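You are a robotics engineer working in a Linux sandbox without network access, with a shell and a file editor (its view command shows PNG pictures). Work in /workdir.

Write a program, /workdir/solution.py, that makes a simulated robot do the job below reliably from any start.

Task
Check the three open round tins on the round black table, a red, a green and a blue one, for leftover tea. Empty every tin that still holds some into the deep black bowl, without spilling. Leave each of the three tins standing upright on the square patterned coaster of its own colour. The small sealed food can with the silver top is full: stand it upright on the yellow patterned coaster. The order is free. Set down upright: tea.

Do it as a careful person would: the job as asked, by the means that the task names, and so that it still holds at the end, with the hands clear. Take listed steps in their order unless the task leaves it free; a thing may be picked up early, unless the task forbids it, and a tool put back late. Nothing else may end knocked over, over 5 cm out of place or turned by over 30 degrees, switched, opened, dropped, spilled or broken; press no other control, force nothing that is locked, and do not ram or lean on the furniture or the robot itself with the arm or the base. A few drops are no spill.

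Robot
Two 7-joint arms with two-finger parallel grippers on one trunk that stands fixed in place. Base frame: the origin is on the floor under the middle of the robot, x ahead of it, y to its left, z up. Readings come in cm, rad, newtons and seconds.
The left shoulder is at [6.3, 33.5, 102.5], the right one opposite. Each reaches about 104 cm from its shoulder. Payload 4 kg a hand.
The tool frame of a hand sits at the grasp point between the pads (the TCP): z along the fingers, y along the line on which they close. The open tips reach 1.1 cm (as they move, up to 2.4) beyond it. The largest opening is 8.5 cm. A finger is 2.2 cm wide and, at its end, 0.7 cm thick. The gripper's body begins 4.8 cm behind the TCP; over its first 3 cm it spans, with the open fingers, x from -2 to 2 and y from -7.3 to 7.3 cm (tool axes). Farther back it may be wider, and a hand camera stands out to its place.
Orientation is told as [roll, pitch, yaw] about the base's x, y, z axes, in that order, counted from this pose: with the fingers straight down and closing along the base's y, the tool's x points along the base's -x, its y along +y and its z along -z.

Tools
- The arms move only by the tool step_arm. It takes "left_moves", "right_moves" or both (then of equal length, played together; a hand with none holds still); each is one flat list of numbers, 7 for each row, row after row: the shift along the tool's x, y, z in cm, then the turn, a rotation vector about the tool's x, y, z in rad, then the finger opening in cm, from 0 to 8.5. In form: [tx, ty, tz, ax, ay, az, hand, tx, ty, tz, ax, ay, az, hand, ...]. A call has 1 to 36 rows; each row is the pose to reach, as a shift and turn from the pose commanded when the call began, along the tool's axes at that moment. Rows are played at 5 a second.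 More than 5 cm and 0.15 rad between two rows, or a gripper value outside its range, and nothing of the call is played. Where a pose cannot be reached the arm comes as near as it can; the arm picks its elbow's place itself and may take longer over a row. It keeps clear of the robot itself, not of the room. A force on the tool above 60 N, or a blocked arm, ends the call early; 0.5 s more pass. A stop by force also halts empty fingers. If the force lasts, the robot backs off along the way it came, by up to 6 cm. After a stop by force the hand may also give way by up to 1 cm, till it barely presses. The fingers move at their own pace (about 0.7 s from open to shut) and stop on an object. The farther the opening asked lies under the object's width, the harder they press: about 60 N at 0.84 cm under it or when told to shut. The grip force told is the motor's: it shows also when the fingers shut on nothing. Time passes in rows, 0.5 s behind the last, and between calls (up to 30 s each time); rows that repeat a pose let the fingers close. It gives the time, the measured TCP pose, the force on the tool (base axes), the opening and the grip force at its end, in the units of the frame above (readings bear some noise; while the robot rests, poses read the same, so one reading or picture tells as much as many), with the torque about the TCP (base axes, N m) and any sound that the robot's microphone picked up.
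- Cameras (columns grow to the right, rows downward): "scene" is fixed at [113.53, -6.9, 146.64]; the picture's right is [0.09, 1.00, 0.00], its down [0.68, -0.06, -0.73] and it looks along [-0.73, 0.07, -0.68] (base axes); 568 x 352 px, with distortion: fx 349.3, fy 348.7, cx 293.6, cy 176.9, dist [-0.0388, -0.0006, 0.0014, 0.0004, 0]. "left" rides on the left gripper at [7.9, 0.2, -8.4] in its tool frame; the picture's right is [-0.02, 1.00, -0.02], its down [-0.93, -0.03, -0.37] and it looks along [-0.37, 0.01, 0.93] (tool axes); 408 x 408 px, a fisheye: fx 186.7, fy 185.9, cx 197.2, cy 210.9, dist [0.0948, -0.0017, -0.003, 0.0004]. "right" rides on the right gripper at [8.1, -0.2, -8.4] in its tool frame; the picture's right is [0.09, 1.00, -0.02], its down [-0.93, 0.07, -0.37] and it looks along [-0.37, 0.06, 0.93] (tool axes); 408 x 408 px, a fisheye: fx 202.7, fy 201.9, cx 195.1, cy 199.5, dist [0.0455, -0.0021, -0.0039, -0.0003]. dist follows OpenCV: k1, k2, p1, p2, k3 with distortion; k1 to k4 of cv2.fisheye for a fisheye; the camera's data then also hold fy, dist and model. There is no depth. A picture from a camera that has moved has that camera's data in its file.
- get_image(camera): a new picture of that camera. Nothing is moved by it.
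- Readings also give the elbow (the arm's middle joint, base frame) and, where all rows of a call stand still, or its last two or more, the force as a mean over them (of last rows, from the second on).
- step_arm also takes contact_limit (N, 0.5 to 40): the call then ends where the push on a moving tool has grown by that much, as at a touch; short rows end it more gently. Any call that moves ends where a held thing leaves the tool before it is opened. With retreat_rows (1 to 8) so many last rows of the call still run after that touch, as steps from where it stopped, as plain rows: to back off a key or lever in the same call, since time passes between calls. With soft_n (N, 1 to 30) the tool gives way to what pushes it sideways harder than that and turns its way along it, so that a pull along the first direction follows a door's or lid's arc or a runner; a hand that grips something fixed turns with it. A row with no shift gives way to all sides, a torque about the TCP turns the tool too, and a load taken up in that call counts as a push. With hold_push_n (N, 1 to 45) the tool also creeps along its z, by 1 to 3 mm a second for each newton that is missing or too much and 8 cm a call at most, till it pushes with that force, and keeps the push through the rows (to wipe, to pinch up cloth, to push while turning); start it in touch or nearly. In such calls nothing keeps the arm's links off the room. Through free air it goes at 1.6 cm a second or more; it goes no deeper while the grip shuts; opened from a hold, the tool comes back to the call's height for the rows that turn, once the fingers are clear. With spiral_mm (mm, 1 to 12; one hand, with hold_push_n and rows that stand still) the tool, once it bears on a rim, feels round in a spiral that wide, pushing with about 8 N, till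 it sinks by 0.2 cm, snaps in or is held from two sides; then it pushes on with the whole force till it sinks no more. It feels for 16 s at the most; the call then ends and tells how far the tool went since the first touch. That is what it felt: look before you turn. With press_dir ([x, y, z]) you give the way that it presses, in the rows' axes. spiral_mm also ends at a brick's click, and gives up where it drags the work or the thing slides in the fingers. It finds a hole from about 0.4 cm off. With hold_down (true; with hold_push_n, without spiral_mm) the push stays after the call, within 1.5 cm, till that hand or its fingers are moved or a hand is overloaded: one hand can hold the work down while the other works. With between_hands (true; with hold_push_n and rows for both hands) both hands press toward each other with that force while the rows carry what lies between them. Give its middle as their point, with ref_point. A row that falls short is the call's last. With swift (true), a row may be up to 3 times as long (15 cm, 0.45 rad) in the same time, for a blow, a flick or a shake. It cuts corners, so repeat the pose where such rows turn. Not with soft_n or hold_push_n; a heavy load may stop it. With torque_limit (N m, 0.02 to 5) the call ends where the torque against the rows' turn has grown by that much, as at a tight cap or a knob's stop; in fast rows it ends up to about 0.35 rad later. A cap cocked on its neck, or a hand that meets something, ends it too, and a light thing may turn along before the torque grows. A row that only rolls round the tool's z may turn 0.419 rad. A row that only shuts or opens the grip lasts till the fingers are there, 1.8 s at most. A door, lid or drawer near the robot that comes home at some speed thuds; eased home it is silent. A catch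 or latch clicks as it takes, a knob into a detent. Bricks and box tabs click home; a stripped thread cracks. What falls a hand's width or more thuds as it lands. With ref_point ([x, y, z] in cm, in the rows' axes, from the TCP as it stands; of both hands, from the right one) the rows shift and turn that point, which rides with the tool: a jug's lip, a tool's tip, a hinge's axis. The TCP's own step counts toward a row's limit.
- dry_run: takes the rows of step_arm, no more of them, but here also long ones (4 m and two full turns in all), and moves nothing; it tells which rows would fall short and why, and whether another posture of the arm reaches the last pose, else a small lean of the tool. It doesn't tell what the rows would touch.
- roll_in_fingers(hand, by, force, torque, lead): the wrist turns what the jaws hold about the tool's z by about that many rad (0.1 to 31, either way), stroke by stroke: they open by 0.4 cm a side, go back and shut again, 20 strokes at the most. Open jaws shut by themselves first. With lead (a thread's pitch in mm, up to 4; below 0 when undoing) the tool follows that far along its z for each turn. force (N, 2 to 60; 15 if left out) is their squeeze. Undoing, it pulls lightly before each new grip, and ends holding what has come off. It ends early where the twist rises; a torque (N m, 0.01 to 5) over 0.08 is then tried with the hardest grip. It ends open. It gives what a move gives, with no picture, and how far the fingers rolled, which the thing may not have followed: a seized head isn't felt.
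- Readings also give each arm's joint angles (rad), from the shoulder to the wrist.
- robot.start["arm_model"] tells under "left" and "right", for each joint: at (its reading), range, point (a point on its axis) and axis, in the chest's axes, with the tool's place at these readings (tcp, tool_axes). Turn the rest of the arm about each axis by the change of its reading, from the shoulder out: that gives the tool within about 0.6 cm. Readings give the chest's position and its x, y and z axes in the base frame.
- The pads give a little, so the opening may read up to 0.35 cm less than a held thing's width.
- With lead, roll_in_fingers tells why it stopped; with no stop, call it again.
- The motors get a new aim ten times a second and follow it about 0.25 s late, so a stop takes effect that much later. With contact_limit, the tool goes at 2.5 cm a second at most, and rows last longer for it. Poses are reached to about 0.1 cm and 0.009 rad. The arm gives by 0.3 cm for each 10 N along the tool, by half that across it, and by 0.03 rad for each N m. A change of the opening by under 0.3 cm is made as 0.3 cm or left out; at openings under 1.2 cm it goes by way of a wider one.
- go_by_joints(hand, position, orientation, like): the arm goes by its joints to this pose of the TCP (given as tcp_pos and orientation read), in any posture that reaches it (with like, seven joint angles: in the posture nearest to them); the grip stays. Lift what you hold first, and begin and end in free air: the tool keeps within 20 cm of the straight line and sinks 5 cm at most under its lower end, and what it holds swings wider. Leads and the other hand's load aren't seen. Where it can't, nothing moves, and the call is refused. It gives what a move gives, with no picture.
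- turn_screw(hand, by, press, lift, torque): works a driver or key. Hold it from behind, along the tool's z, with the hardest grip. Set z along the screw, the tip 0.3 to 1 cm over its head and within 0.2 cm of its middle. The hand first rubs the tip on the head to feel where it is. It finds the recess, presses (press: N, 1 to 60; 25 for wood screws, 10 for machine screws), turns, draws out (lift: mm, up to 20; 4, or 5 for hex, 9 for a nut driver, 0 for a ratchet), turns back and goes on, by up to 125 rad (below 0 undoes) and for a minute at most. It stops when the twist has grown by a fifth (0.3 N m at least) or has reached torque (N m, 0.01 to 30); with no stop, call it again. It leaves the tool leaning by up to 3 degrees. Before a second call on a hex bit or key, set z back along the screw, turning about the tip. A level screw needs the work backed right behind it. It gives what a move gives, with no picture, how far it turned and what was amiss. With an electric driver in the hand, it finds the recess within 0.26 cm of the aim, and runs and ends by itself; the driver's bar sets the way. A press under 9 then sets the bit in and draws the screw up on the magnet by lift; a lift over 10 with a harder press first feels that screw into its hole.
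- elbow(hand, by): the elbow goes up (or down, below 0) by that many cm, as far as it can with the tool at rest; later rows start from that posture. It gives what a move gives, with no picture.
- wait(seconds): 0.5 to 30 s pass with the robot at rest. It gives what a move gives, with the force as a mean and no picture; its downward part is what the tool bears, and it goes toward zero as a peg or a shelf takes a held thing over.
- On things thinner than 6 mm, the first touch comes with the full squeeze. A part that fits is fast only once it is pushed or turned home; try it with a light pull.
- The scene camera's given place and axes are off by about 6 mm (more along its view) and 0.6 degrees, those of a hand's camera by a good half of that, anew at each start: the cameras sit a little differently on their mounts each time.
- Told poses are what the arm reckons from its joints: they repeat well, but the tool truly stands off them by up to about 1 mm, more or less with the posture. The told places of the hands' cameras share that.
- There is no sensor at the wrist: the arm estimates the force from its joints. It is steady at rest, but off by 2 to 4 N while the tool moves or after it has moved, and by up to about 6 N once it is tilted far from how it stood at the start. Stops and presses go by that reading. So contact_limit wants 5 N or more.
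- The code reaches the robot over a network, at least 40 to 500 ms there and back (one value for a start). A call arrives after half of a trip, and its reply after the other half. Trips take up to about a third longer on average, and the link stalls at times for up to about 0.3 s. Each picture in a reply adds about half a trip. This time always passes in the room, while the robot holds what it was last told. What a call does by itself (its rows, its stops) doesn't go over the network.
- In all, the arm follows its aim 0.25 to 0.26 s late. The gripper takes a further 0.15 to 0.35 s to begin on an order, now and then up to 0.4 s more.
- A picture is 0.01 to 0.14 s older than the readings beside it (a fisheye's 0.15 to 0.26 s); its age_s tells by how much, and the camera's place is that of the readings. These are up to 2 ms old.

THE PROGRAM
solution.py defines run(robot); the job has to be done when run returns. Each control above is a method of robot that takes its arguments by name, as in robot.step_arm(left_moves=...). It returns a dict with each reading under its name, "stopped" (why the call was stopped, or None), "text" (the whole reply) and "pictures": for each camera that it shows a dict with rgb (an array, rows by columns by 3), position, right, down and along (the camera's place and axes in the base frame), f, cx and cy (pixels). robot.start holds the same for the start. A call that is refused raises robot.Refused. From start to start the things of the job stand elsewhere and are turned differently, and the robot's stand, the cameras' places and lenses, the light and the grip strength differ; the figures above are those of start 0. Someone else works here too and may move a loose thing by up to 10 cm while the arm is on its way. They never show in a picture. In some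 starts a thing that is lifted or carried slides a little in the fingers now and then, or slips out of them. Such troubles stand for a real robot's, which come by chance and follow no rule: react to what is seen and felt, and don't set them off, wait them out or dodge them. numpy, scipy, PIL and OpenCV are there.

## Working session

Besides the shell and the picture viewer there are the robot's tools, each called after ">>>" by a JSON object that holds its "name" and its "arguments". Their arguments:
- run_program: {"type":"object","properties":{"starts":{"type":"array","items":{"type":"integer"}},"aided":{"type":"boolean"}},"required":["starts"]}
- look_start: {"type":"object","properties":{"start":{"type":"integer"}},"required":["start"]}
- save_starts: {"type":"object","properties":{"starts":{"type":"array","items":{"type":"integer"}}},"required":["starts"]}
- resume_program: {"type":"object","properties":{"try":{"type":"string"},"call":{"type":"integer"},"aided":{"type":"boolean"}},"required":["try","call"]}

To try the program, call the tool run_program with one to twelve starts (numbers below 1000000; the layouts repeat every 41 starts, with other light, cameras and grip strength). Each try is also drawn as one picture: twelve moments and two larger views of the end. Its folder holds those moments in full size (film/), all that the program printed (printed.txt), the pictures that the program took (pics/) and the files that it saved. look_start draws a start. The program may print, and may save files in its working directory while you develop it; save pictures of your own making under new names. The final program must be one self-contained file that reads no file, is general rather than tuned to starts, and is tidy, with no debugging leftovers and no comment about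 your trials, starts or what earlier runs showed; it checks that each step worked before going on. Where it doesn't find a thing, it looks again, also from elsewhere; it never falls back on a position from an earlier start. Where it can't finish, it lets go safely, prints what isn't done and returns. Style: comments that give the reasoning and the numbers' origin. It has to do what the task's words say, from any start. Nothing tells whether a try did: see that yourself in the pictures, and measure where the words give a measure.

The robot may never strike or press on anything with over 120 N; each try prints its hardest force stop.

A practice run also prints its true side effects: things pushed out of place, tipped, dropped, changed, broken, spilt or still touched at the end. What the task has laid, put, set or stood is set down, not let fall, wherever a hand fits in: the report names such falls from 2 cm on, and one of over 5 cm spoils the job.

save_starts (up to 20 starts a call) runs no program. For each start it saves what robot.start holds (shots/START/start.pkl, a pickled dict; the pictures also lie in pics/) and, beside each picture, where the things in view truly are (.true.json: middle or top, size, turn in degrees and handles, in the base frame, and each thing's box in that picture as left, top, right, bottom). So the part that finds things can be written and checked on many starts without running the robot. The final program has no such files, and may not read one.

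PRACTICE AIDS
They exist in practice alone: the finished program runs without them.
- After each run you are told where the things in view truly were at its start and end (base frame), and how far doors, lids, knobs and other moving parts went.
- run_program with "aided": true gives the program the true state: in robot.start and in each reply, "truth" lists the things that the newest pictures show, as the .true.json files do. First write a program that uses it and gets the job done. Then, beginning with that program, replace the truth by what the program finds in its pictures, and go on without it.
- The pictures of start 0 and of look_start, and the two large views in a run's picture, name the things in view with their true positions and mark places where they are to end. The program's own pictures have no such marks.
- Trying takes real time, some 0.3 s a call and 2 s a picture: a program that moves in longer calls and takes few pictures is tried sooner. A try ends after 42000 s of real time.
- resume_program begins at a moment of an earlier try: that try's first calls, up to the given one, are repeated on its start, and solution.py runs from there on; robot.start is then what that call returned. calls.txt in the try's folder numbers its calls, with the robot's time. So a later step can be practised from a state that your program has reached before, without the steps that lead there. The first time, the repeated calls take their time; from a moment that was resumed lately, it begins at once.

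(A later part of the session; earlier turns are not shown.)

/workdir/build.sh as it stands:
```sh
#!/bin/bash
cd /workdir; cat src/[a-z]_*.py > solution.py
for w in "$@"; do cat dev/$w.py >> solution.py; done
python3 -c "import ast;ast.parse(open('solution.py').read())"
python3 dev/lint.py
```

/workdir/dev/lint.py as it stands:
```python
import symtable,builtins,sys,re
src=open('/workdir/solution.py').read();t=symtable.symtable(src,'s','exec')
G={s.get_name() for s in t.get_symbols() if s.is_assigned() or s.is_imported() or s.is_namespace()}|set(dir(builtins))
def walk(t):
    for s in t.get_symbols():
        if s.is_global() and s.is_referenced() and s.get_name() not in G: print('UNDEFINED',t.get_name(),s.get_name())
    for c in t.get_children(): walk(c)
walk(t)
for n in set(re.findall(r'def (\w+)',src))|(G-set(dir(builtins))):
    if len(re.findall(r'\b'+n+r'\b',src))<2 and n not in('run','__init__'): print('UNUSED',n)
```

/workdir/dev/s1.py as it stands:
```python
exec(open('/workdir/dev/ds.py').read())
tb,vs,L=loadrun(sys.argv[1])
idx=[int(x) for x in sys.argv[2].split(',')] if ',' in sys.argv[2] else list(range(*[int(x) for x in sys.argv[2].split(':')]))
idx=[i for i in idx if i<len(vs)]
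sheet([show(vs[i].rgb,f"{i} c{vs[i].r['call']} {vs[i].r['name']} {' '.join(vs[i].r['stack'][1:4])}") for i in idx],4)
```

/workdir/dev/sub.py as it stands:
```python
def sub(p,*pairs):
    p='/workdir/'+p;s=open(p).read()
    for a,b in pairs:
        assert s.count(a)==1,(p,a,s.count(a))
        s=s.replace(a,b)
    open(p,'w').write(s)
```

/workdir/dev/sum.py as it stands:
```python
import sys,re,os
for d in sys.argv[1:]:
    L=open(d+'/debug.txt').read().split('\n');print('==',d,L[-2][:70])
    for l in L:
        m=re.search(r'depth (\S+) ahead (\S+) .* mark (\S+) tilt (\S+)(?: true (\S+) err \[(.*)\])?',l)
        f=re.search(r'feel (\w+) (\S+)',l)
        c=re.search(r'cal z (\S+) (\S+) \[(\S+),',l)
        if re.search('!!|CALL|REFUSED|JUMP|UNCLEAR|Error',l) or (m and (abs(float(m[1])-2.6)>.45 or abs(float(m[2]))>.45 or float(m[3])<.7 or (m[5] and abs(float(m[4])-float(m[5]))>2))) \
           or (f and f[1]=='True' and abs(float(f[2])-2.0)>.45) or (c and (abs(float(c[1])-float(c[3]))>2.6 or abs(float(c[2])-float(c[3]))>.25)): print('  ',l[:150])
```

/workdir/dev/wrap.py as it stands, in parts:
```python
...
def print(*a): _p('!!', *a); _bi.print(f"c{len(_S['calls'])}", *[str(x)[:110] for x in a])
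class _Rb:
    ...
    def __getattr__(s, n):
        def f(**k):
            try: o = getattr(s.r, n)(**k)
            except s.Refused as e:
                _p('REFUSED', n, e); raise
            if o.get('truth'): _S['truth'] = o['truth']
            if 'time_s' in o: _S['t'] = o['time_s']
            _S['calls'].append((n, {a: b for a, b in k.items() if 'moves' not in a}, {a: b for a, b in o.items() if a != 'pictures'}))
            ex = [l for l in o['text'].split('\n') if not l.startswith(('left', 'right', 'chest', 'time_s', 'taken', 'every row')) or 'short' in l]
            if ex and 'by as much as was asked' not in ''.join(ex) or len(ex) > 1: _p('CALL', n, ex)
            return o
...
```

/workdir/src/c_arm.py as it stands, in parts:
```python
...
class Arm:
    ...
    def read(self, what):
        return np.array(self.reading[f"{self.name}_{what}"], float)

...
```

View /workdir/runs/011_start41/film.png

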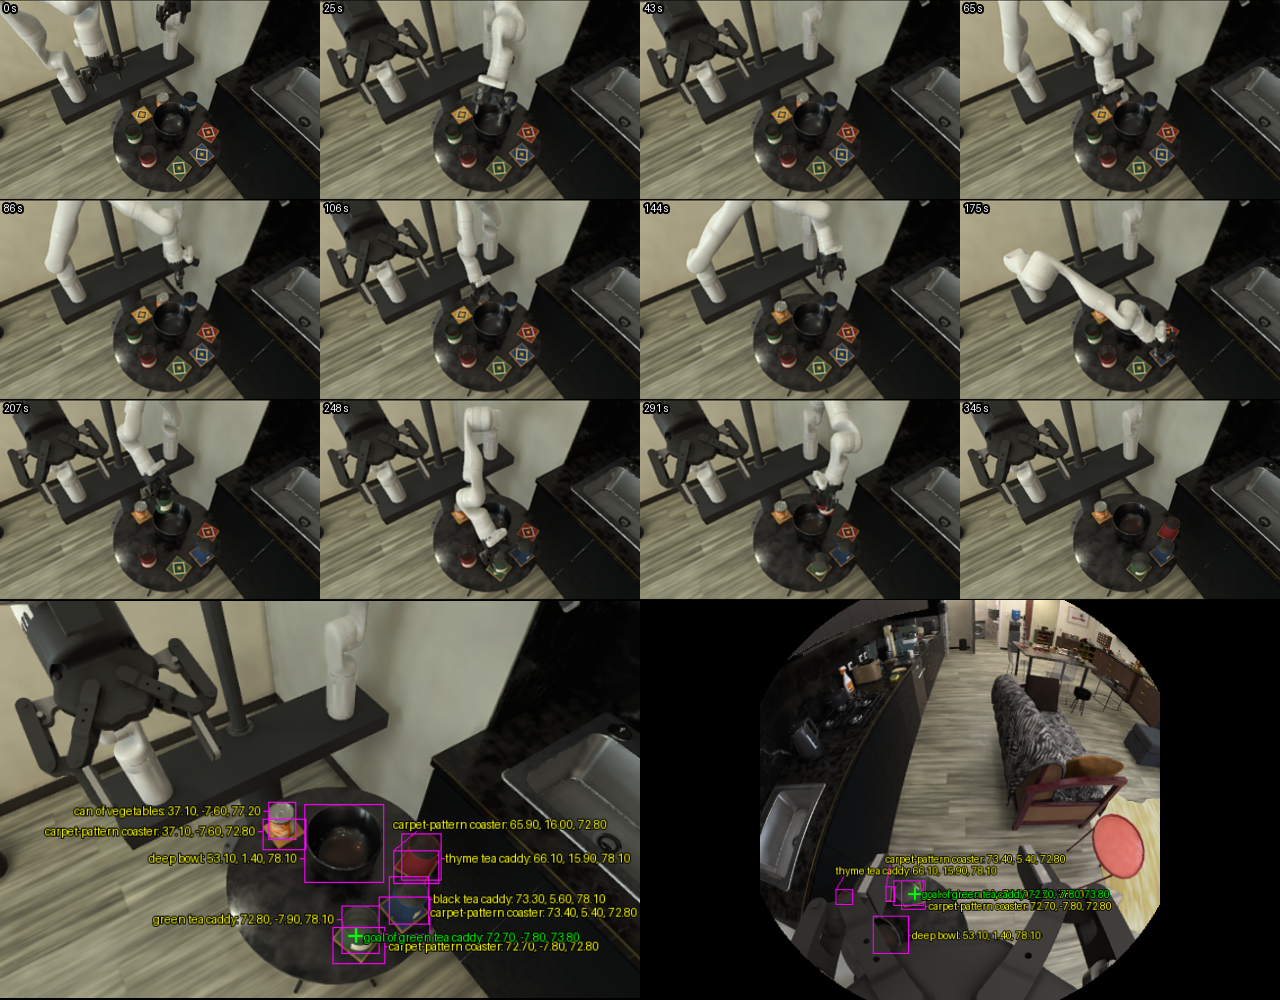

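>>> {"name": "run_program", "arguments": {"starts": [43,44,45,46,47,49,50,51,52,53,54,55], "aided": true}}

```text
start 43: the program ran to its end; ended at 352 s after 219 calls; force stops 0; side effects: none; picture: runs/012_start43/film.png
truly, at the start (base frame, cm): thyme tea caddy middle [66.7, -13.7, 77.8], turned 85.0 degrees; deep bowl middle [62.6, 5.0, 78.3], turned -36.0 degrees; carpet-pattern coaster middle [79.3, 7.9, 73.1], turned -76.0 degrees; green tea caddy middle [52.8, -12.6, 77.8], turned 85.0 degrees; carpet-pattern coaster middle [78.7, -4.2, 73.1], turned -94.0 degrees; black tea caddy middle [54.6, 22.4, 77.8], turned 85.0 degrees; carpet-pattern coaster middle [42.2, -1.8, 73.1], turned 78.0 degrees; can of vegetables middle [43.0, 11.1, 76.9], turned -170.0 degrees; carpet-pattern coaster middle [72.5, 19.5, 73.1], turned 101.0 degrees
truly, at the end (base frame, cm): thyme tea caddy middle [79.5, 7.9, 78.3], turned 114.0 degrees; deep bowl middle [62.6, 5.0, 78.3], turned -36.0 degrees; carpet-pattern coaster middle [79.3, 7.9, 73.1], turned -76.0 degrees; green tea caddy middle [78.8, -4.3, 78.3], turned 173.0 degrees; carpet-pattern coaster middle [78.7, -4.3, 73.1], turned -94.0 degrees; black tea caddy middle [42.2, -1.6, 78.3], turned 67.0 degrees; carpet-pattern coaster middle [42.2, -1.8, 73.1], turned 78.0 degrees; can of vegetables middle [72.5, 19.6, 77.4], turned -160.0 degrees; carpet-pattern coaster middle [72.5, 19.5, 73.1], turned 101.0 degrees
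truly, parts that move: sink cupboard left door turns from 0 (shut) to 100 (open) degrees: 0 at the start, 0 to 0 on the way, 0 at the end

start 44: the program ran to its end; ended at 372 s after 213 calls; force stops 0; side effects: none; picture: runs/012_start44/film.png
truly, at the start (base frame, cm): thyme tea caddy middle [58.2, -11.4, 78.0], turned 93.0 degrees; deep bowl middle [50.8, 8.1, 78.5], turned 157.0 degrees; carpet-pattern coaster middle [68.4, 11.9, 73.2], turned -84.0 degrees; green tea caddy middle [44.2, -12.3, 78.0], turned 93.0 degrees; carpet-pattern coaster middle [59.1, 22.2, 73.2], turned -92.0 degrees; black tea caddy middle [41.2, 22.6, 78.0], turned 93.0 degrees; carpet-pattern coaster middle [68.4, -1.2, 73.2], turned 109.0 degrees; can of vegetables middle [32.9, 10.7, 77.1], turned -28.0 degrees; carpet-pattern coaster middle [32.7, -3.2, 73.2], turned -83.0 degrees
truly, at the end (base frame, cm): thyme tea caddy middle [68.4, 11.8, 78.4], turned 112.0 degrees; deep bowl middle [50.8, 8.1, 78.5], turned 157.0 degrees; carpet-pattern coaster middle [68.4, 11.9, 73.2], turned -84.0 degrees; green tea caddy middle [59.3, 22.3, 78.4], turned 46.0 degrees; carpet-pattern coaster middle [59.1, 22.2, 73.2], turned -92.0 degrees; black tea caddy middle [68.7, -1.1, 78.5], turned 107.0 degrees; carpet-pattern coaster middle [68.4, -1.2, 73.2], turned 109.0 degrees; can of vegetables middle [32.7, -3.1, 77.5], turned -28.0 degrees; carpet-pattern coaster middle [32.7, -3.2, 73.2], turned -83.0 degrees
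truly, parts that move: sink cupboard left door turns from 0 (shut) to 100 (open) degrees: 0 at the start, 0 to 0 on the way, 0 at the end

start 45: the program ran to its end; ended at 357 s after 209 calls; force stops 0; side effects: none; picture: runs/012_start45/film.png
truly, at the start (base frame, cm): thyme tea caddy middle [64.0, -11.2, 76.6], turned 88.0 degrees; deep bowl middle [55.0, 7.0, 77.1], turned 92.0 degrees; carpet-pattern coaster middle [75.5, -1.2, 71.8], turned -72.0 degrees; green tea caddy middle [50.0, -10.8, 76.6], turned 88.0 degrees; carpet-pattern coaster middle [67.8, 23.1, 71.8], turned 81.0 degrees; black tea caddy middle [50.0, 24.2, 76.6], turned 88.0 degrees; carpet-pattern coaster middle [39.2, -0.3, 71.8], turned 109.0 degrees; can of vegetables middle [38.5, 13.4, 75.7], turned -96.0 degrees; carpet-pattern coaster middle [76.0, 11.3, 71.8], turned 102.0 degrees
truly, at the end (base frame, cm): thyme tea caddy middle [75.5, -1.3, 77.0], turned 73.0 degrees; deep bowl middle [55.0, 7.0, 77.1], turned 92.0 degrees; carpet-pattern coaster middle [75.5, -1.2, 71.8], turned -72.0 degrees; green tea caddy middle [68.0, 23.0, 77.1], turned 94.0 degrees; carpet-pattern coaster middle [67.9, 23.0, 71.8], turned 81.0 degrees; black tea caddy middle [39.2, -0.1, 77.1], turned 55.0 degrees; carpet-pattern coaster middle [39.2, -0.3, 71.8], turned 109.0 degrees; can of vegetables middle [76.0, 11.4, 76.2], turned -49.0 degrees; carpet-pattern coaster middle [76.0, 11.3, 71.8], turned 102.0 degrees
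truly, parts that move: sink cupboard left door turns from 0 (shut) to 100 (open) degrees: 0 at the start, 0 to 0 on the way, 0 at the end

start 46: the program ran to its end; ended at 346 s after 210 calls; force stops 0; side effects: none; picture: runs/012_start46/film.png
truly, at the start (base frame, cm): thyme tea caddy middle [67.7, -8.2, 77.5], turned 95.0 degrees; deep bowl middle [56.9, 11.2, 78.1], turned 126.0 degrees; carpet-pattern coaster middle [76.4, 16.1, 72.8], turned 108.0 degrees; green tea caddy middle [53.8, -9.5, 77.5], turned 95.0 degrees; carpet-pattern coaster middle [77.4, 2.3, 72.8], turned -95.0 degrees; black tea caddy middle [49.5, 25.3, 77.5], turned 95.0 degrees; carpet-pattern coaster middle [42.0, -1.0, 72.8], turned -112.0 degrees; can of vegetables middle [40.2, 12.1, 76.6], turned 21.0 degrees; carpet-pattern coaster middle [67.7, 25.8, 72.8], turned -106.0 degrees
truly, at the end (base frame, cm): thyme tea caddy middle [76.5, 16.2, 78.0], turned 82.0 degrees; deep bowl middle [56.9, 11.2, 78.1], turned 126.0 degrees; carpet-pattern coaster middle [76.5, 16.1, 72.8], turned 108.0 degrees; green tea caddy middle [77.4, 2.3, 78.0], turned 170.0 degrees; carpet-pattern coaster middle [77.4, 2.4, 72.8], turned -95.0 degrees; black tea caddy middle [41.7, -1.6, 78.0], turned 40.0 degrees; carpet-pattern coaster middle [42.0, -1.0, 72.8], turned -112.0 degrees; can of vegetables middle [67.7, 25.8, 77.1], turned -86.0 degrees; carpet-pattern coaster middle [67.8, 25.8, 72.8], turned -106.0 degrees
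truly, parts that move: sink cupboard left door turns from 0 (shut) to 100 (open) degrees: 0 at the start, 0 to 0 on the way, 0 at the end

start 47: the program ran to its end; ended at 427 s after 215 calls; force stops 0; side effects: none; picture: runs/012_start47/film.png
truly, at the start (base frame, cm): thyme tea caddy middle [63.5, -15.5, 76.7], turned 91.0 degrees; deep bowl middle [53.4, 4.3, 77.2], turned 1.0 degrees; carpet-pattern coaster middle [74.2, -4.9, 72.0], turned -87.0 degrees; green tea caddy middle [49.5, -15.8, 76.7], turned 91.0 degrees; carpet-pattern coaster middle [74.3, 7.2, 72.0], turned -89.0 degrees; black tea caddy middle [47.9, 19.2, 76.7], turned 91.0 degrees; carpet-pattern coaster middle [65.5, 18.5, 72.0], turned -94.0 degrees; can of vegetables middle [37.5, 8.3, 75.8], turned -83.0 degrees; carpet-pattern coaster middle [38.1, -6.1, 72.0], turned -86.0 degrees
truly, at the end (base frame, cm): thyme tea caddy middle [74.3, -4.9, 77.2], turned 92.0 degrees; deep bowl middle [53.4, 4.3, 77.2], turned 1.0 degrees; carpet-pattern coaster middle [74.2, -4.9, 72.0], turned -87.0 degrees; green tea caddy middle [74.2, 7.0, 77.2], turned 144.0 degrees; carpet-pattern coaster middle [74.2, 7.2, 72.0], turned -89.0 degrees; black tea caddy middle [65.5, 18.4, 77.2], turned 71.0 degrees; carpet-pattern coaster middle [65.5, 18.5, 72.0], turned -94.0 degrees; can of vegetables middle [38.0, -6.1, 76.3], turned -85.0 degrees; carpet-pattern coaster middle [38.1, -6.1, 72.0], turned -86.0 degrees
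truly, parts that move: sink cupboard left door turns from 0 (shut) to 100 (open) degrees: 0 at the start, 0 to 0 on the way, 0 at the end

start 49: the program ran to its end; ended at 356 s after 209 calls; force stops 0; side effects: none; picture: runs/012_start49/film.png
truly, at the start (base frame, cm): thyme tea caddy middle [64.3, -14.9, 78.1], turned 94.0 degrees; deep bowl middle [54.0, 4.4, 78.6], turned -43.0 degrees; carpet-pattern coaster middle [75.1, -3.9, 73.3], turned -96.0 degrees; green tea caddy middle [50.3, -15.9, 78.1], turned 94.0 degrees; carpet-pattern coaster middle [73.8, 8.2, 73.3], turned -73.0 degrees; black tea caddy middle [47.0, 19.0, 78.1], turned 94.0 degrees; carpet-pattern coaster middle [38.7, -6.4, 73.3], turned -52.0 degrees; can of vegetables middle [37.3, 6.7, 77.2], turned -30.0 degrees; carpet-pattern coaster middle [65.3, 19.4, 73.3], turned -91.0 degrees
truly, at the end (base frame, cm): thyme tea caddy middle [75.1, -3.8, 78.5], turned 79.0 degrees; deep bowl middle [54.0, 4.4, 78.6], turned -43.0 degrees; carpet-pattern coaster middle [75.1, -3.9, 73.3], turned -96.0 degrees; green tea caddy middle [73.7, 8.0, 78.5], turned 81.0 degrees; carpet-pattern coaster middle [73.8, 8.2, 73.3], turned -73.0 degrees; black tea caddy middle [38.7, -6.5, 78.5], turned 113.0 degrees; carpet-pattern coaster middle [38.6, -6.4, 73.3], turned -52.0 degrees; can of vegetables middle [65.2, 19.4, 77.6], turned -32.0 degrees; carpet-pattern coaster middle [65.3, 19.4, 73.3], turned -91.0 degrees
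truly, parts that move: sink cupboard left door turns from 0 (shut) to 100 (open) degrees: 0 at the start, 0 to 0 on the way, 0 at the end

start 50: the program ran to its end; ended at 398 s after 221 calls; force stops 0; side effects: none; picture: runs/012_start50/film.png
truly, at the start (base frame, cm): thyme tea caddy middle [69.3, -12.9, 77.3], turned 95.0 degrees; deep bowl middle [61.9, 4.4, 77.8], turned -4.0 degrees; carpet-pattern coaster middle [79.4, -2.3, 72.5], turned 87.0 degrees; green tea caddy middle [55.3, -14.1, 77.3], turned 95.0 degrees; carpet-pattern coaster middle [78.1, 10.4, 72.5], turned -80.0 degrees; black tea caddy middle [51.3, 20.7, 77.3], turned 95.0 degrees; carpet-pattern coaster middle [43.3, -5.4, 72.5], turned -99.0 degrees; can of vegetables middle [41.1, 8.4, 76.4], turned -85.0 degrees; carpet-pattern coaster middle [69.7, 21.2, 72.5], turned 76.0 degrees
truly, at the end (base frame, cm): thyme tea caddy middle [79.5, -2.1, 77.8], turned 109.0 degrees; deep bowl middle [61.9, 4.4, 77.8], turned -4.0 degrees; carpet-pattern coaster middle [79.4, -2.3, 72.5], turned 87.0 degrees; green tea caddy middle [78.2, 10.4, 77.8], turned 172.0 degrees; carpet-pattern coaster middle [78.1, 10.4, 72.5], turned -80.0 degrees; black tea caddy middle [43.5, -5.3, 77.8], turned 95.0 degrees; carpet-pattern coaster middle [43.3, -5.4, 72.5], turned -99.0 degrees; can of vegetables middle [69.6, 21.2, 76.9], turned -62.0 degrees; carpet-pattern coaster middle [69.7, 21.2, 72.5], turned 76.0 degrees
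truly, parts that move: sink cupboard left door turns from 0 (shut) to 100 (open) degrees: 0 at the start, 0 to 0 on the way, 0 at the end

start 51: the program ran to its end; ended at 398 s after 243 calls; force stops 0; side effects: none; picture: runs/012_start51/film.png
truly, at the start (base frame, cm): thyme tea caddy middle [52.5, -26.1, 78.1], turned 83.0 degrees; deep bowl middle [47.0, -7.8, 78.7], turned -127.0 degrees; carpet-pattern coaster middle [59.2, 7.2, 73.4], turned -90.0 degrees; green tea caddy middle [38.6, -24.4, 78.1], turned 83.0 degrees; carpet-pattern coaster middle [29.0, -12.7, 73.4], turned 74.0 degrees; black tea caddy middle [41.7, 10.4, 78.1], turned 83.0 degrees; carpet-pattern coaster middle [66.6, -4.2, 73.4], turned -131.0 degrees; can of vegetables middle [30.2, 2.0, 77.2], turned -60.0 degrees; carpet-pattern coaster middle [64.4, -16.9, 73.4], turned -122.0 degrees
truly, at the end (base frame, cm): thyme tea caddy middle [59.2, 7.2, 78.6], turned 115.0 degrees; deep bowl middle [47.0, -7.8, 78.7], turned -127.0 degrees; carpet-pattern coaster middle [59.3, 7.2, 73.4], turned -90.0 degrees; green tea caddy middle [29.0, -12.8, 78.6], turned 140.0 degrees; carpet-pattern coaster middle [29.0, -12.8, 73.4], turned 74.0 degrees; black tea caddy middle [66.6, -4.3, 78.6], turned 54.0 degrees; carpet-pattern coaster middle [66.6, -4.3, 73.4], turned -131.0 degrees; can of vegetables middle [64.2, -17.0, 77.7], turned -54.0 degrees; carpet-pattern coaster middle [64.4, -16.9, 73.4], turned -122.0 degrees
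truly, parts that move: sink cupboard left door turns from 0 (shut) to 100 (open) degrees: 0 at the start, 0 to 0 on the way, 0 at the end
c91 Trouble with the blue tin: it sits too far out in the fingers

start 52: the program ran to its end; ended at 341 s after 209 calls; force stops 0; side effects: none; picture: runs/012_start52/film.png
truly, at the start (base frame, cm): thyme tea caddy middle [72.0, -19.5, 76.7], turned 91.0 degrees; deep bowl middle [63.7, -2.0, 77.3], turned 86.0 degrees; carpet-pattern coaster middle [74.3, 15.1, 72.0], turned -98.0 degrees; green tea caddy middle [58.0, -19.9, 76.7], turned 91.0 degrees; carpet-pattern coaster middle [82.5, -9.7, 72.0], turned -86.0 degrees; black tea caddy middle [56.1, 15.1, 76.7], turned 91.0 degrees; carpet-pattern coaster middle [81.9, 3.9, 72.0], turned -81.0 degrees; can of vegetables middle [46.4, 2.5, 75.8], turned 109.0 degrees; carpet-pattern coaster middle [46.9, -10.4, 72.0], turned -95.0 degrees
truly, at the end (base frame, cm): thyme tea caddy middle [74.3, 15.0, 77.2], turned 55.0 degrees; deep bowl middle [63.7, -2.0, 77.3], turned 86.0 degrees; carpet-pattern coaster middle [74.3, 15.1, 72.0], turned -98.0 degrees; green tea caddy middle [82.6, -9.6, 77.2], turned 74.0 degrees; carpet-pattern coaster middle [82.5, -9.7, 72.0], turned -86.0 degrees; black tea caddy middle [82.0, 3.9, 77.2], turned 60.0 degrees; carpet-pattern coaster middle [81.9, 3.9, 72.0], turned -81.0 degrees; can of vegetables middle [46.9, -10.5, 76.3], turned 109.0 degrees; carpet-pattern coaster middle [46.9, -10.4, 72.0], turned -95.0 degrees
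truly, parts that move: sink cupboard left door turns from 0 (shut) to 100 (open) degrees: 0 at the start, 0 to 0 on the way, 0 at the end

start 53: the program ran to its end; ended at 448 s after 213 calls; force stops 0; side effects: none; picture: runs/012_start53/film.png
truly, at the start (base frame, cm): thyme tea caddy middle [62.8, -19.1, 77.0], turned 89.0 degrees; deep bowl middle [55.2, -1.6, 77.5], turned 28.0 degrees; carpet-pattern coaster middle [74.2, -8.8, 72.2], turned -76.0 degrees; green tea caddy middle [48.8, -18.7, 77.0], turned 89.0 degrees; carpet-pattern coaster middle [37.9, -8.3, 72.2], turned -85.0 degrees; black tea caddy middle [48.7, 16.3, 77.0], turned 89.0 degrees; carpet-pattern coaster middle [74.0, 3.8, 72.2], turned 76.0 degrees; can of vegetables middle [38.1, 6.7, 76.1], turned 24.0 degrees; carpet-pattern coaster middle [66.6, 14.6, 72.2], turned 113.0 degrees
truly, at the end (base frame, cm): thyme tea caddy middle [74.1, -8.6, 77.5], turned 94.0 degrees; deep bowl middle [55.2, -1.6, 77.5], turned 28.0 degrees; carpet-pattern coaster middle [74.2, -8.8, 72.2], turned -76.0 degrees; green tea caddy middle [38.2, -8.3, 77.5], turned 59.0 degrees; carpet-pattern coaster middle [37.9, -8.3, 72.2], turned -85.0 degrees; black tea caddy middle [74.0, 3.9, 77.5], turned 120.0 degrees; carpet-pattern coaster middle [74.0, 3.8, 72.2], turned 76.0 degrees; can of vegetables middle [66.5, 14.6, 76.6], turned 27.0 degrees; carpet-pattern coaster middle [66.6, 14.6, 72.2], turned 113.0 degrees
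truly, parts that move: sink cupboard left door turns from 0 (shut) to 100 (open) degrees: 0 at the start, 0 to 0 on the way, 0 at the end

start 54: the program ran to its end; ended at 368 s after 208 calls; force stops 0; side effects: none; picture: runs/012_start54/film.png
truly, at the start (base frame, cm): thyme tea caddy middle [61.9, -21.0, 76.5], turned 86.0 degrees; deep bowl middle [55.0, -2.4, 77.0], turned -66.0 degrees; carpet-pattern coaster middle [37.7, -8.8, 71.7], turned -95.0 degrees; green tea caddy middle [47.9, -20.0, 76.5], turned 86.0 degrees; carpet-pattern coaster middle [74.0, -11.6, 71.7], turned 101.0 degrees; black tea caddy middle [49.5, 15.0, 76.5], turned 86.0 degrees; carpet-pattern coaster middle [67.3, 13.1, 71.7], turned -69.0 degrees; can of vegetables middle [39.2, 4.4, 75.6], turned 143.0 degrees; carpet-pattern coaster middle [74.2, 1.6, 71.7], turned 107.0 degrees
truly, at the end (base frame, cm): thyme tea caddy middle [37.8, -8.8, 77.0], turned 96.0 degrees; deep bowl middle [55.0, -2.4, 77.0], turned -66.0 degrees; carpet-pattern coaster middle [37.7, -8.8, 71.7], turned -95.0 degrees; green tea caddy middle [74.1, -11.6, 77.0], turned 31.0 degrees; carpet-pattern coaster middle [74.0, -11.6, 71.7], turned 101.0 degrees; black tea caddy middle [67.4, 13.2, 77.0], turned 105.0 degrees; carpet-pattern coaster middle [67.3, 13.1, 71.7], turned -69.0 degrees; can of vegetables middle [74.2, 1.6, 76.1], turned -169.0 degrees; carpet-pattern coaster middle [74.2, 1.6, 71.7], turned 107.0 degrees
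truly, parts that move: sink cupboard left door turns from 0 (shut) to 100 (open) degrees: 0 at the start, 0 to 0 on the way, 0 at the end

start 55: the program ran to its end; ended at 344 s after 208 calls; force stops 0; side effects: none; picture: runs/012_start55/film.png
truly, at the start (base frame, cm): thyme tea caddy middle [68.2, -15.7, 77.5], turned 95.0 degrees; deep bowl middle [59.4, 4.2, 78.0], turned 93.0 degrees; carpet-pattern coaster middle [42.6, -7.6, 72.7], turned -89.0 degrees; green tea caddy middle [54.3, -16.9, 77.5], turned 95.0 degrees; carpet-pattern coaster middle [77.0, 8.5, 72.7], turned -85.0 degrees; black tea caddy middle [50.2, 17.8, 77.5], turned 95.0 degrees; carpet-pattern coaster middle [68.4, 18.5, 72.7], turned 106.0 degrees; can of vegetables middle [40.8, 4.6, 76.6], turned 170.0 degrees; carpet-pattern coaster middle [78.7, -4.4, 72.7], turned 117.0 degrees
truly, at the end (base frame, cm): thyme tea caddy middle [42.7, -7.7, 78.0], turned 54.0 degrees; deep bowl middle [59.4, 4.2, 78.0], turned 93.0 degrees; carpet-pattern coaster middle [42.6, -7.6, 72.7], turned -89.0 degrees; green tea caddy middle [77.1, 8.4, 78.0], turned 92.0 degrees; carpet-pattern coaster middle [77.0, 8.5, 72.7], turned -85.0 degrees; black tea caddy middle [68.6, 18.4, 78.0], turned 91.0 degrees; carpet-pattern coaster middle [68.4, 18.5, 72.7], turned 106.0 degrees; can of vegetables middle [78.7, -4.4, 77.1], turned -166.0 degrees; carpet-pattern coaster middle [78.7, -4.4, 72.7], turned 117.0 degrees
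truly, parts that move: sink cupboard left door turns from 0 (shut) to 100 (open) degrees: 0 at the start, 0 to 0 on the way, 0 at the end
```

```bash
cd /workdir; python3 dev/sum.py runs/012_*
```

```text
== runs/012_start43 c219 v42 t352 left elbow max rel 31.8 views 43
== runs/012_start44 c213 v40 t372 left elbow max rel 30.3 views 41
   c140 v29 t251 hold green  depth 2.27 ahead 0.18 y -0.02 lean 20.0 mark 0.68 tilt 0.2 true 1 err [-0.06 -0.12 -0.14]
   c140 v29 t251 hold green  depth 2.34 ahead 0.21 y -0.03 lean 19.0 mark 0.68 tilt 1.2 true 1 err [-0.02 -0.06 -0.07]
   c140 v29 t251 hold green  depth 2.34 ahead 0.22 y -0.05 lean 19.0 mark 0.68 tilt 1.2 true 1 err [-0.02 -0.04 -0.06]
   c144 v30 t255 hold green  depth 2.30 ahead 0.16 y -0.06 lean 19.0 mark 0.64 tilt 13.9 true 14 err [-0.15 -0.07 -0.05]
== runs/012_start45 c209 v39 t357 left elbow max rel 29.6 views 40
   c1 v1 t14 CALL go_by_joints ['head pan, tilt: [0.307, 0.955]']
   c2 v1 t16 CALL go_by_joints ['head pan, tilt: [0.309, 0.955]']
   c3 v1 t17 CALL wait ['head pan, tilt: [0.307, 0.955]']
   c5 v2 t20 CALL go_by_joints ['head pan, tilt: [0.307, 0.955]']
   c6 v2 t21 CALL wait ['head pan, tilt: [0.307, 0.955]']
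   c8 v3 t26 CALL go_by_joints ['head pan, tilt: [0.307, 0.955]']
   c9 v3 t27 CALL wait ['head pan, tilt: [0.307, 0.955]']
   c11 v4 t32 CALL go_by_joints ['head pan, tilt: [0.307, 0.955]']
   c12 v4 t33 CALL wait ['head pan, tilt: [0.307, 0.955]']
   c14 v5 t37 CALL go_by_joints ['head pan, tilt: [0.309, 0.955]']
   c15 v5 t38 CALL wait ['head pan, tilt: [0.307, 0.955]']
   c17 v6 t44 CALL go_by_joints ['head pan, tilt: [0.307, 0.955]']
   c18 v6 t52 CALL go_by_joints ['head pan, tilt: [0.309, 0.955]']
   c19 v6 t53 CALL wait ['head pan, tilt: [0.307, 0.955]']
   c21 v7 t56 CALL go_by_joints ['head pan, tilt: [0.307, 0.955]']
   c22 v7 t57 CALL wait ['head pan, tilt: [0.307, 0.955]']
   c24 v8 t61 CALL go_by_joints ['head pan, tilt: [0.307, 0.955]']
   c25 v8 t62 CALL wait ['head pan, tilt: [0.307, 0.955]']
   c27 v9 t67 CALL go_by_joints ['head pan, tilt: [0.307, 0.955]']
   c28 v9 t68 CALL wait ['head pan, tilt: [0.307, 0.955]']
   c30 v10 t72 CALL go_by_joints ['head pan, tilt: [0.307, 0.955]']
   c31 v10 t73 CALL wait ['head pan, tilt: [0.307, 0.955]']
   c33 v11 t81 CALL go_by_joints ['head pan, tilt: [0.307, 0.955]']
   c34 v11 t82 CALL wait ['head pan, tilt: [0.307, 0.955]']
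   c36 v12 t84 CALL go_by_joints ['head pan, tilt: [0.307, 0.955]']
   c37 v12 t85 CALL wait ['head pan, tilt: [0.307, 0.955]']
   c39 v13 t88 CALL go_by_joints ['head pan, tilt: [0.307, 0.955]']
   c40 v13 t89 CALL wait ['head pan, tilt: [0.307, 0.955]']
   c42 v14 t95 CALL go_by_joints ['head pan, tilt: [0.307, 0.955]']
   c43 v14 t96 CALL wait ['head pan, tilt: [0.307, 0.955]']
   c46 v15 t99 CALL step_arm ['head pan, tilt: [0.307, 0.955]']
   c47 v15 t100 CALL wait ['head pan, tilt: [0.307, 0.955]']
   c50 v16 t102 CALL step_arm ['head pan, tilt: [0.307, 0.955]']
   c52 v16 t106 CALL step_arm ['head pan, tilt: [0.307, 0.955]']
   c53 v16 t108 CALL step_arm ['head pan, tilt: [0.307, 0.955]']
   c55 v16 t111 CALL step_arm ['head pan, tilt: [0.309, 0.955]']
   c56 v16 t112 CALL wait ['head pan, tilt: [0.307, 0.955]']
   c59 v17 t116 CALL step_arm ['head pan, tilt: [0.307, 0.955]']
   c60 v17 t117 CALL wait ['head pan, tilt: [0.307, 0.955]']
   c63 v18 t120 CALL step_arm ['head pan, tilt: [0.307, 0.955]']
   c65 v18 t122 CALL step_arm ['head pan, tilt: [0.307, 0.955]']
   c67 v18 t128 CALL step_arm ['head pan, tilt: [0.307, 0.955]', "stopped in row 26 (right hand): the force on the tool changed by as much as was asked; 
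   c68 v18 t130 CALL step_arm ['head pan, tilt: [0.307, 0.955]']
   c70 v18 t132 CALL step_arm ['head pan, tilt: [0.307, 0.955]']
   c71 v18 t135 CALL go_by_joints ['head pan, tilt: [0.307, 0.955]']
   c72 v18 t136 CALL wait ['head pan, tilt: [0.307, 0.955]']
   c74 v19 t138 CALL go_by_joints ['head pan, tilt: [0.307, 0.955]']
   c75 v19 t145 CALL go_by_joints ['head pan, tilt: [0.307, 0.955]']
   c76 v19 t146 CALL wait ['head pan, tilt: [0.307, 0.955]']
   c79 v20 t148 CALL step_arm ['head pan, tilt: [0.309, 0.955]']
   c80 v20 t149 CALL wait ['head pan, tilt: [0.307, 0.955]']
   c83 v21 t151 CALL step_arm ['head pan, tilt: [0.307, 0.955]']
   c85 v21 t154 CALL step_arm ['head pan, tilt: [0.307, 0.955]']
   c86 v21 t156 CALL step_arm ['head pan, tilt: [0.307, 0.955]']
   c88 v21 t159 CALL step_arm ['head pan, tilt: [0.307, 0.955]']
   c89 v21 t160 CALL wait ['head pan, tilt: [0.307, 0.955]']
   c92 v22 t164 CALL step_arm ['head pan, tilt: [0.307, 0.955]']
   c93 v22 t165 CALL wait ['head pan, tilt: [0.307, 0.955]']
   c96 v23 t168 CALL step_arm ['head pan, tilt: [0.307, 0.955]']
   c98 v23 t170 CALL step_arm ['head pan, tilt: [0.307, 0.955]']
   c100 v23 t176 CALL step_arm ['head pan, tilt: [0.307, 0.955]', "stopped in row 25 (left hand): the force on the tool changed by as much as was asked; 
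   c101 v23 t177 CALL step_arm ['head pan, tilt: [0.307, 0.955]']
   c103 v23 t180 CALL step_arm ['head pan, tilt: [0.307, 0.955]']
   c104 v23 t186 CALL go_by_joints ['head pan, tilt: [0.309, 0.955]']
   c105 v23 t187 CALL wait ['head pan, tilt: [0.307, 0.955]']
   c107 v24 t193 CALL go_by_joints ['head pan, tilt: [0.307, 0.955]']
   c108 v24 t194 CALL wait ['head pan, tilt: [0.307, 0.955]']
   c111 v25 t196 CALL step_arm ['head pan, tilt: [0.307, 0.955]']
   c112 v25 t197 CALL wait ['head pan, tilt: [0.307, 0.955]']
   c115 v26 t199 CALL step_arm ['head pan, tilt: [0.307, 0.955]']
   c117 v26 t203 CALL step_arm ['head pan, tilt: [0.307, 0.955]']
   c118 v26 t204 CALL step_arm ['head pan, tilt: [0.309, 0.955]']
   c120 v26 t207 CALL step_arm ['head pan, tilt: [0.307, 0.955]']
   c121 v26 t208 CALL wait ['head pan, tilt: [0.307, 0.955]']
   c124 v27 t212 CALL step_arm ['head pan, tilt: [0.309, 0.955]']
   c126 v27 t215 CALL step_arm ['head pan, tilt: [0.309, 0.955]']
   c127 v27 t216 CALL wait ['head pan, tilt: [0.307, 0.955]']
   c130 v28 t218 CALL step_arm ['head pan, tilt: [0.307, 0.955]']
   c132 v28 t226 CALL step_arm ['head pan, tilt: [0.307, 0.955]']
   c133 v28 t230 CALL step_arm ['head pan, tilt: [0.307, 0.955]']
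   c134 v28 t232 CALL wait ['head pan, tilt: [0.307, 0.955]']
   c136 v28 t240 CALL step_arm ['head pan, tilt: [0.309, 0.955]']
   c137 v28 t242 CALL step_arm ['head pan, tilt: [0.309, 0.955]']
   c138 v28 t244 CALL wait ['head pan, tilt: [0.307, 0.955]']
   c141 v29 t247 CALL step_arm ['head pan, tilt: [0.307, 0.955]']
   c142 v29 t248 CALL wait ['head pan, tilt: [0.307, 0.955]']
   c143 v30 t248 hold green  depth 2.59 ahead -0.10 y -0.02 lean 29.5 mark 0.61 tilt 24.2 true 25 err [-0.04 -0.04  0.06]
   c145 v30 t251 CALL step_arm ['head pan, tilt: [0.309, 0.955]']
   c147 v30 t253 CALL step_arm ['head pan, tilt: [0.307, 0.955]']
   c149 v30 t259 CALL step_arm ['head pan, tilt: [0.307, 0.955]', "stopped in row 25 (left hand): the force on the tool changed by as much as was asked; 
   c150 v30 t260 CALL step_arm ['head pan, tilt: [0.307, 0.955]']
   c152 v30 t262 CALL step_arm ['head pan, tilt: [0.307, 0.955]']
   c153 v30 t266 CALL go_by_joints ['head pan, tilt: [0.307, 0.955]']
   c154 v30 t267 CALL wait ['head pan, tilt: [0.307, 0.955]']
   c156 v31 t270 CALL go_by_joints ['head pan, tilt: [0.307, 0.955]']
   c157 v31 t276 CALL go_by_joints ['head pan, tilt: [0.307, 0.955]']
   c158 v31 t277 CALL wait ['head pan, tilt: [0.307, 0.955]']
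   c161 v32 t279 CALL step_arm ['head pan, tilt: [0.307, 0.955]']
   c162 v32 t280 CALL wait ['head pan, tilt: [0.307, 0.955]']
   c165 v33 t282 CALL step_arm ['head pan, tilt: [0.307, 0.955]']
   c167 v33 t286 CALL step_arm ['head pan, tilt: [0.309, 0.955]']
   c168 v33 t287 CALL step_arm ['head pan, tilt: [0.307, 0.955]']
   c170 v33 t290 CALL step_arm ['head pan, tilt: [0.307, 0.955]']
   c171 v33 t291 CALL wait ['head pan, tilt: [0.307, 0.955]']
   c174 v34 t295 CALL step_arm ['head pan, tilt: [0.307, 0.955]']
   c176 v34 t298 CALL step_arm ['head pan, tilt: [0.307, 0.955]']
   c177 v34 t299 CALL wait ['head pan, tilt: [0.307, 0.955]']
   c180 v35 t301 CALL step_arm ['head pan, tilt: [0.307, 0.955]']
   c182 v35 t309 CALL step_arm ['head pan, tilt: [0.307, 0.955]']
   c183 v35 t312 CALL step_arm ['head pan, tilt: [0.307, 0.955]']
   c184 v35 t315 CALL wait ['head pan, tilt: [0.307, 0.955]']
   c186 v35 t323 CALL step_arm ['head pan, tilt: [0.309, 0.955]']
   c187 v35 t325 CALL step_arm ['head pan, tilt: [0.307, 0.955]']
   c188 v35 t326 CALL wait ['head pan, tilt: [0.307, 0.955]']
   c191 v36 t330 CALL step_arm ['head pan, tilt: [0.307, 0.955]']
   c192 v36 t331 CALL wait ['head pan, tilt: [0.307, 0.955]']
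   c195 v37 t334 CALL step_arm ['head pan, tilt: [0.307, 0.955]']
   c197 v37 t336 CALL step_arm ['head pan, tilt: [0.307, 0.955]']
   c199 v37 t342 CALL step_arm ['head pan, tilt: [0.307, 0.955]', "stopped in row 27 (right hand): the force on the tool changed by as much as was asked;
   c200 v37 t344 CALL step_arm ['head pan, tilt: [0.307, 0.955]']
   c202 v37 t346 CALL step_arm ['head pan, tilt: [0.307, 0.955]']
   c203 v37 t350 CALL go_by_joints ['head pan, tilt: [0.307, 0.955]']
   c204 v37 t352 CALL wait ['head pan, tilt: [0.307, 0.955]']
   c206 v38 t353 CALL go_by_joints ['head pan, tilt: [0.307, 0.955]']
   c207 v38 t354 CALL wait ['head pan, tilt: [0.307, 0.955]']
   c209 v39 t357 CALL go_by_joints ['head pan, tilt: [0.309, 0.955]']
== runs/012_start46 c210 v39 t346 left elbow max rel 35.1 views 40
   c68 v18 t128 feel True 2.91 [-0.8  0.7 -3.9]
   c70 v18 t129 feel True 2.91 [-0.3  0.4 -2.6]
   c96 v23 t162 hold blue  depth 2.07 ahead -0.21 y -0.03 lean 15.0 mark 0.95 tilt 9.7 true 5 err [ 0.19  0.43 -0.2 ]
== runs/012_start47 c215 v41 t427 left elbow max rel 34.0 views 42
   c139 v29 t283 hold green  depth 2.36 ahead -0.05 y 0.01 lean 30.0 mark 0.87 tilt 0.2 true 3 err [-0.03  0.28 -0.21]
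== runs/012_start49 c209 v39 t356 left elbow max rel 34.3 views 40
== runs/012_start50 c221 v42 t398 left elbow max rel 31.8 views 43
   c49 v16 t109 see can [-0.08  0.01  0.41] jump 6.7 JUMP False
   c148 v31 t271 hold green  depth 2.28 ahead -0.10 y -0.01 lean 20.0 mark 0.78 tilt 0.2 true 3 err [-0.37 -0.03 -0.18]
   c181 v36 t322 hold red  depth 2.09 ahead -0.13 y 0.07 lean 40.0 mark 0.97 tilt 0.2 true 2 err [-0.08 -0.29 -0.1 ]
   c187 v37 t330 hold red  depth 2.07 ahead -0.13 y 0.06 lean 40.0 mark 0.96 tilt 20.0 true 18 err [ 0.13 -0.35  0.01]
   c198 v38 t360 hold red  depth 1.85 ahead -0.26 y 0.10 lean 40.0 mark 0.92 tilt 0.1 true 9 err [ 0.02 -0.71 -0.1 ]
   c198 v38 t360 hold red  depth 1.89 ahead -0.06 y 0.12 lean 32.0 mark 0.88 tilt 8.0 true 9 err [ 0.1  -0.08 -0.04]
   c198 v38 t360 hold red  depth 1.87 ahead -0.07 y 0.10 lean 32.0 mark 0.88 tilt 8.0 true 9 err [ 0.09 -0.09 -0.06]
   c202 v39 t364 hold red  depth 1.82 ahead -0.11 y 0.06 lean 32.0 mark 0.85 tilt 26.9 true 26 err [-0.   -0.24 -0.04]
== runs/012_start51 c243 v44 t398 left elbow max rel 44.0 views 45
   c91 v22 t162 hold blue  depth -0.12 ahead 0.16 y 0.07 lean 30.0 mark 0.80 tilt 0.1 true 0 err [-0.04 -0.06 -0.16]
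   c91 v22 t162 !! Trouble with the blue tin: it sits too far out in the fingers
== runs/012_start52 c209 v39 t341 left elbow max rel 37.7 views 40
== runs/012_start53 c213 v39 t448 left elbow max rel 37.4 views 40
   c145 v30 t305 hold green  depth 1.99 ahead -0.09 y 0.06 lean 28.0 mark 0.87 tilt 23.2 true 20 err [-0.27  0.07 -0.07]
   c151 v30 t318 feel True 2.9 [1.5 0.4 0.3]
   c153 v30 t320 feel True 2.9 [ 1.2 -0.1 -1.4]
== runs/012_start54 c208 v39 t368 left elbow max rel 38.9 views 40
== runs/012_start55 c208 v39 t344 left elbow max rel 35.0 views 40
```

```bash
cd /workdir && python3 - <<'EOF'
exec(open('dev/sub.py').read())
sub('dev/wrap.py',("('left', 'right', 'chest',","('head', 'left', 'right', 'chest',"))
open('dev/sum.py','w').write(r'''import sys,re,os
for d in sys.argv[1:]:
    L=open(d+'/debug.txt').read().split('\n');print('==',d,L[-2][:70]);out=[];last=None
    for l in L:
        if 'head pan' in l: continue
        m=re.search(r'depth (\S+) ahead (\S+) .* mark (\S+) tilt (\S+)(?: true (\S+) err \[(.*)\])?',l)
        f=re.search(r'feel (\w+) (\S+)',l)
        c=re.search(r'cal z (\S+) (\S+) \[(\S+),',l)
        if re.search('!!|CALL|REFUSED|JUMP|UNCLEAR|Error',l) or (m and (abs(float(m[1])-2.6)>.7 or abs(float(m[2]))>.45 or float(m[3])<.6 or (m[5] and abs(float(m[4])-float(m[5]))>3.5))) \
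           or (f and f[1]=='True' and abs(float(f[2])-2.0)>.6) or (c and (abs(float(c[1])-float(c[3]))>2.6 or abs(float(c[2])-float(c[3]))>.25)):
            if m and out and last==l.split()[1]: out.pop()
            last=l.split()[1] if m else None
            out.append(l[:150])
    for l in out[:14]: print('  ',l)
''')
EOF
./build.sh wrap; sed -n 8,40p runs/012_start51/debug.txt | cut -c1-150; python3 dev/s1.py runs/012_start51 20:26
```

```text
UNUSED __getattr__
c54 v16 t113 feel False 0.0 [0.7 0.4 0.1]
c69 v18 t135 feel True 2.08 [ 0.3 -0.1 -0.2]
c75 v19 t142 see can [ 0.02 -0.02 -0.12] jump 0.1 False
c75 v19 t142 on_coaster can True
c78 v20 t148 see blue [-0.14  0.17 -0.01] jump 0.2 False
c82 v21 t151 see blue [-0.12 -0.02 -0.23] jump 0.1 False
c82 v21 t151 PLAN blue False right [ 30. -40. -50.]
c86 v21 t156 feel False 0.0 [-0.4  0.5  0.6]
c91 v22 t162 hold blue  depth -0.12 ahead 0.16 y 0.07 lean 30.0 mark 0.80 tilt 0.1 true 0 err [-0.04 -0.06 -0.16]
c91 v22 t162 !! Trouble with the blue tin: it sits too far out in the fingers
c98 v22 t173 feel True 1.9 [-0.8  0.2  0.5]
c107 v24 t186 see blue [-0.   -0.08  0.3 ] jump 0.2 False
c111 v25 t195 see blue [0.21 0.04 0.14] jump 0.2 False
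c111 v25 t195 see bowl [-0.49  0.17  0.2 ] jump 0.7 None
c115 v26 t198 see blue [ 0.14 -0.04  0.06] jump 0.1 False
c115 v26 t198 PLAN blue False left [20. 50. 20.]
c119 v26 t204 feel False 0.0 [1.  0.3 2.4]
c124 v27 t209 hold blue  depth 2.61 ahead -0.23 y -0.02 lean 20.0 mark 0.96 tilt 0.1 true 0 err [-0.17  0.   -0.07]
c128 v28 t214 hold blue  depth 2.56 ahead -0.22 y -0.00 lean 20.0 mark 0.96 tilt 15.0 true 15 err [-0.17  0.04 -0.06]
c134 v28 t224 feel True 1.98 [ 0.6 -0.3  4.4]
c140 v29 t232 see blue [-0.03  0.21 -0.25] jump 0.3 False
c140 v29 t232 on_coaster blue True
c143 v30 t236 see green [-0.06  0.06  0.16] jump 0.0 True
c147 v31 t239 see green [-0.01  0.11  0.02] jump 0.0 True
c147 v31 t239 PLAN green True left [ 25. -20.  40.]
c151 v31 t245 feel False 0.0 [ 1.  -0.6  2.2]
c156 v32 t250 hold green  depth 2.50 ahead 0.08 y 0.02 lean 25.0 mark 0.93 tilt 0.1 true 0 err [-0.03  0.14 -0.15]
c162 v33 t258 hold green  depth 2.53 ahead 0.09 y 0.00 lean 25.0 mark 0.91 tilt 20.0 true 20 err [-0.06  0.13 -0.1 ]
c173 v34 t286 hold green  depth 2.51 ahead 0.05 y 0.02 lean 25.0 mark 0.75 tilt 0.2 true 0 err [-0.15  0.05 -0.1 ]
c173 v34 t286 hold green  depth 2.52 ahead 0.09 y 0.03 lean 25.0 mark 0.75 tilt 0.2 true 0 err [-0.11  0.03 -0.09]
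c173 v34 t286 hold green  depth 2.47 ahead 0.08 y 0.04 lean 25.0 mark 0.75 tilt 0.2 true 0 err [-0.13  0.02 -0.14]
c177 v35 t290 hold green  depth 2.51 ahead 0.12 y -0.03 lean 25.0 mark 0.79 tilt 20.1 true 20 err [-0.09  0.06 -0.12]
c183 v35 t300 feel True 1.95 [ 0.9 -1.2  3. ]
```

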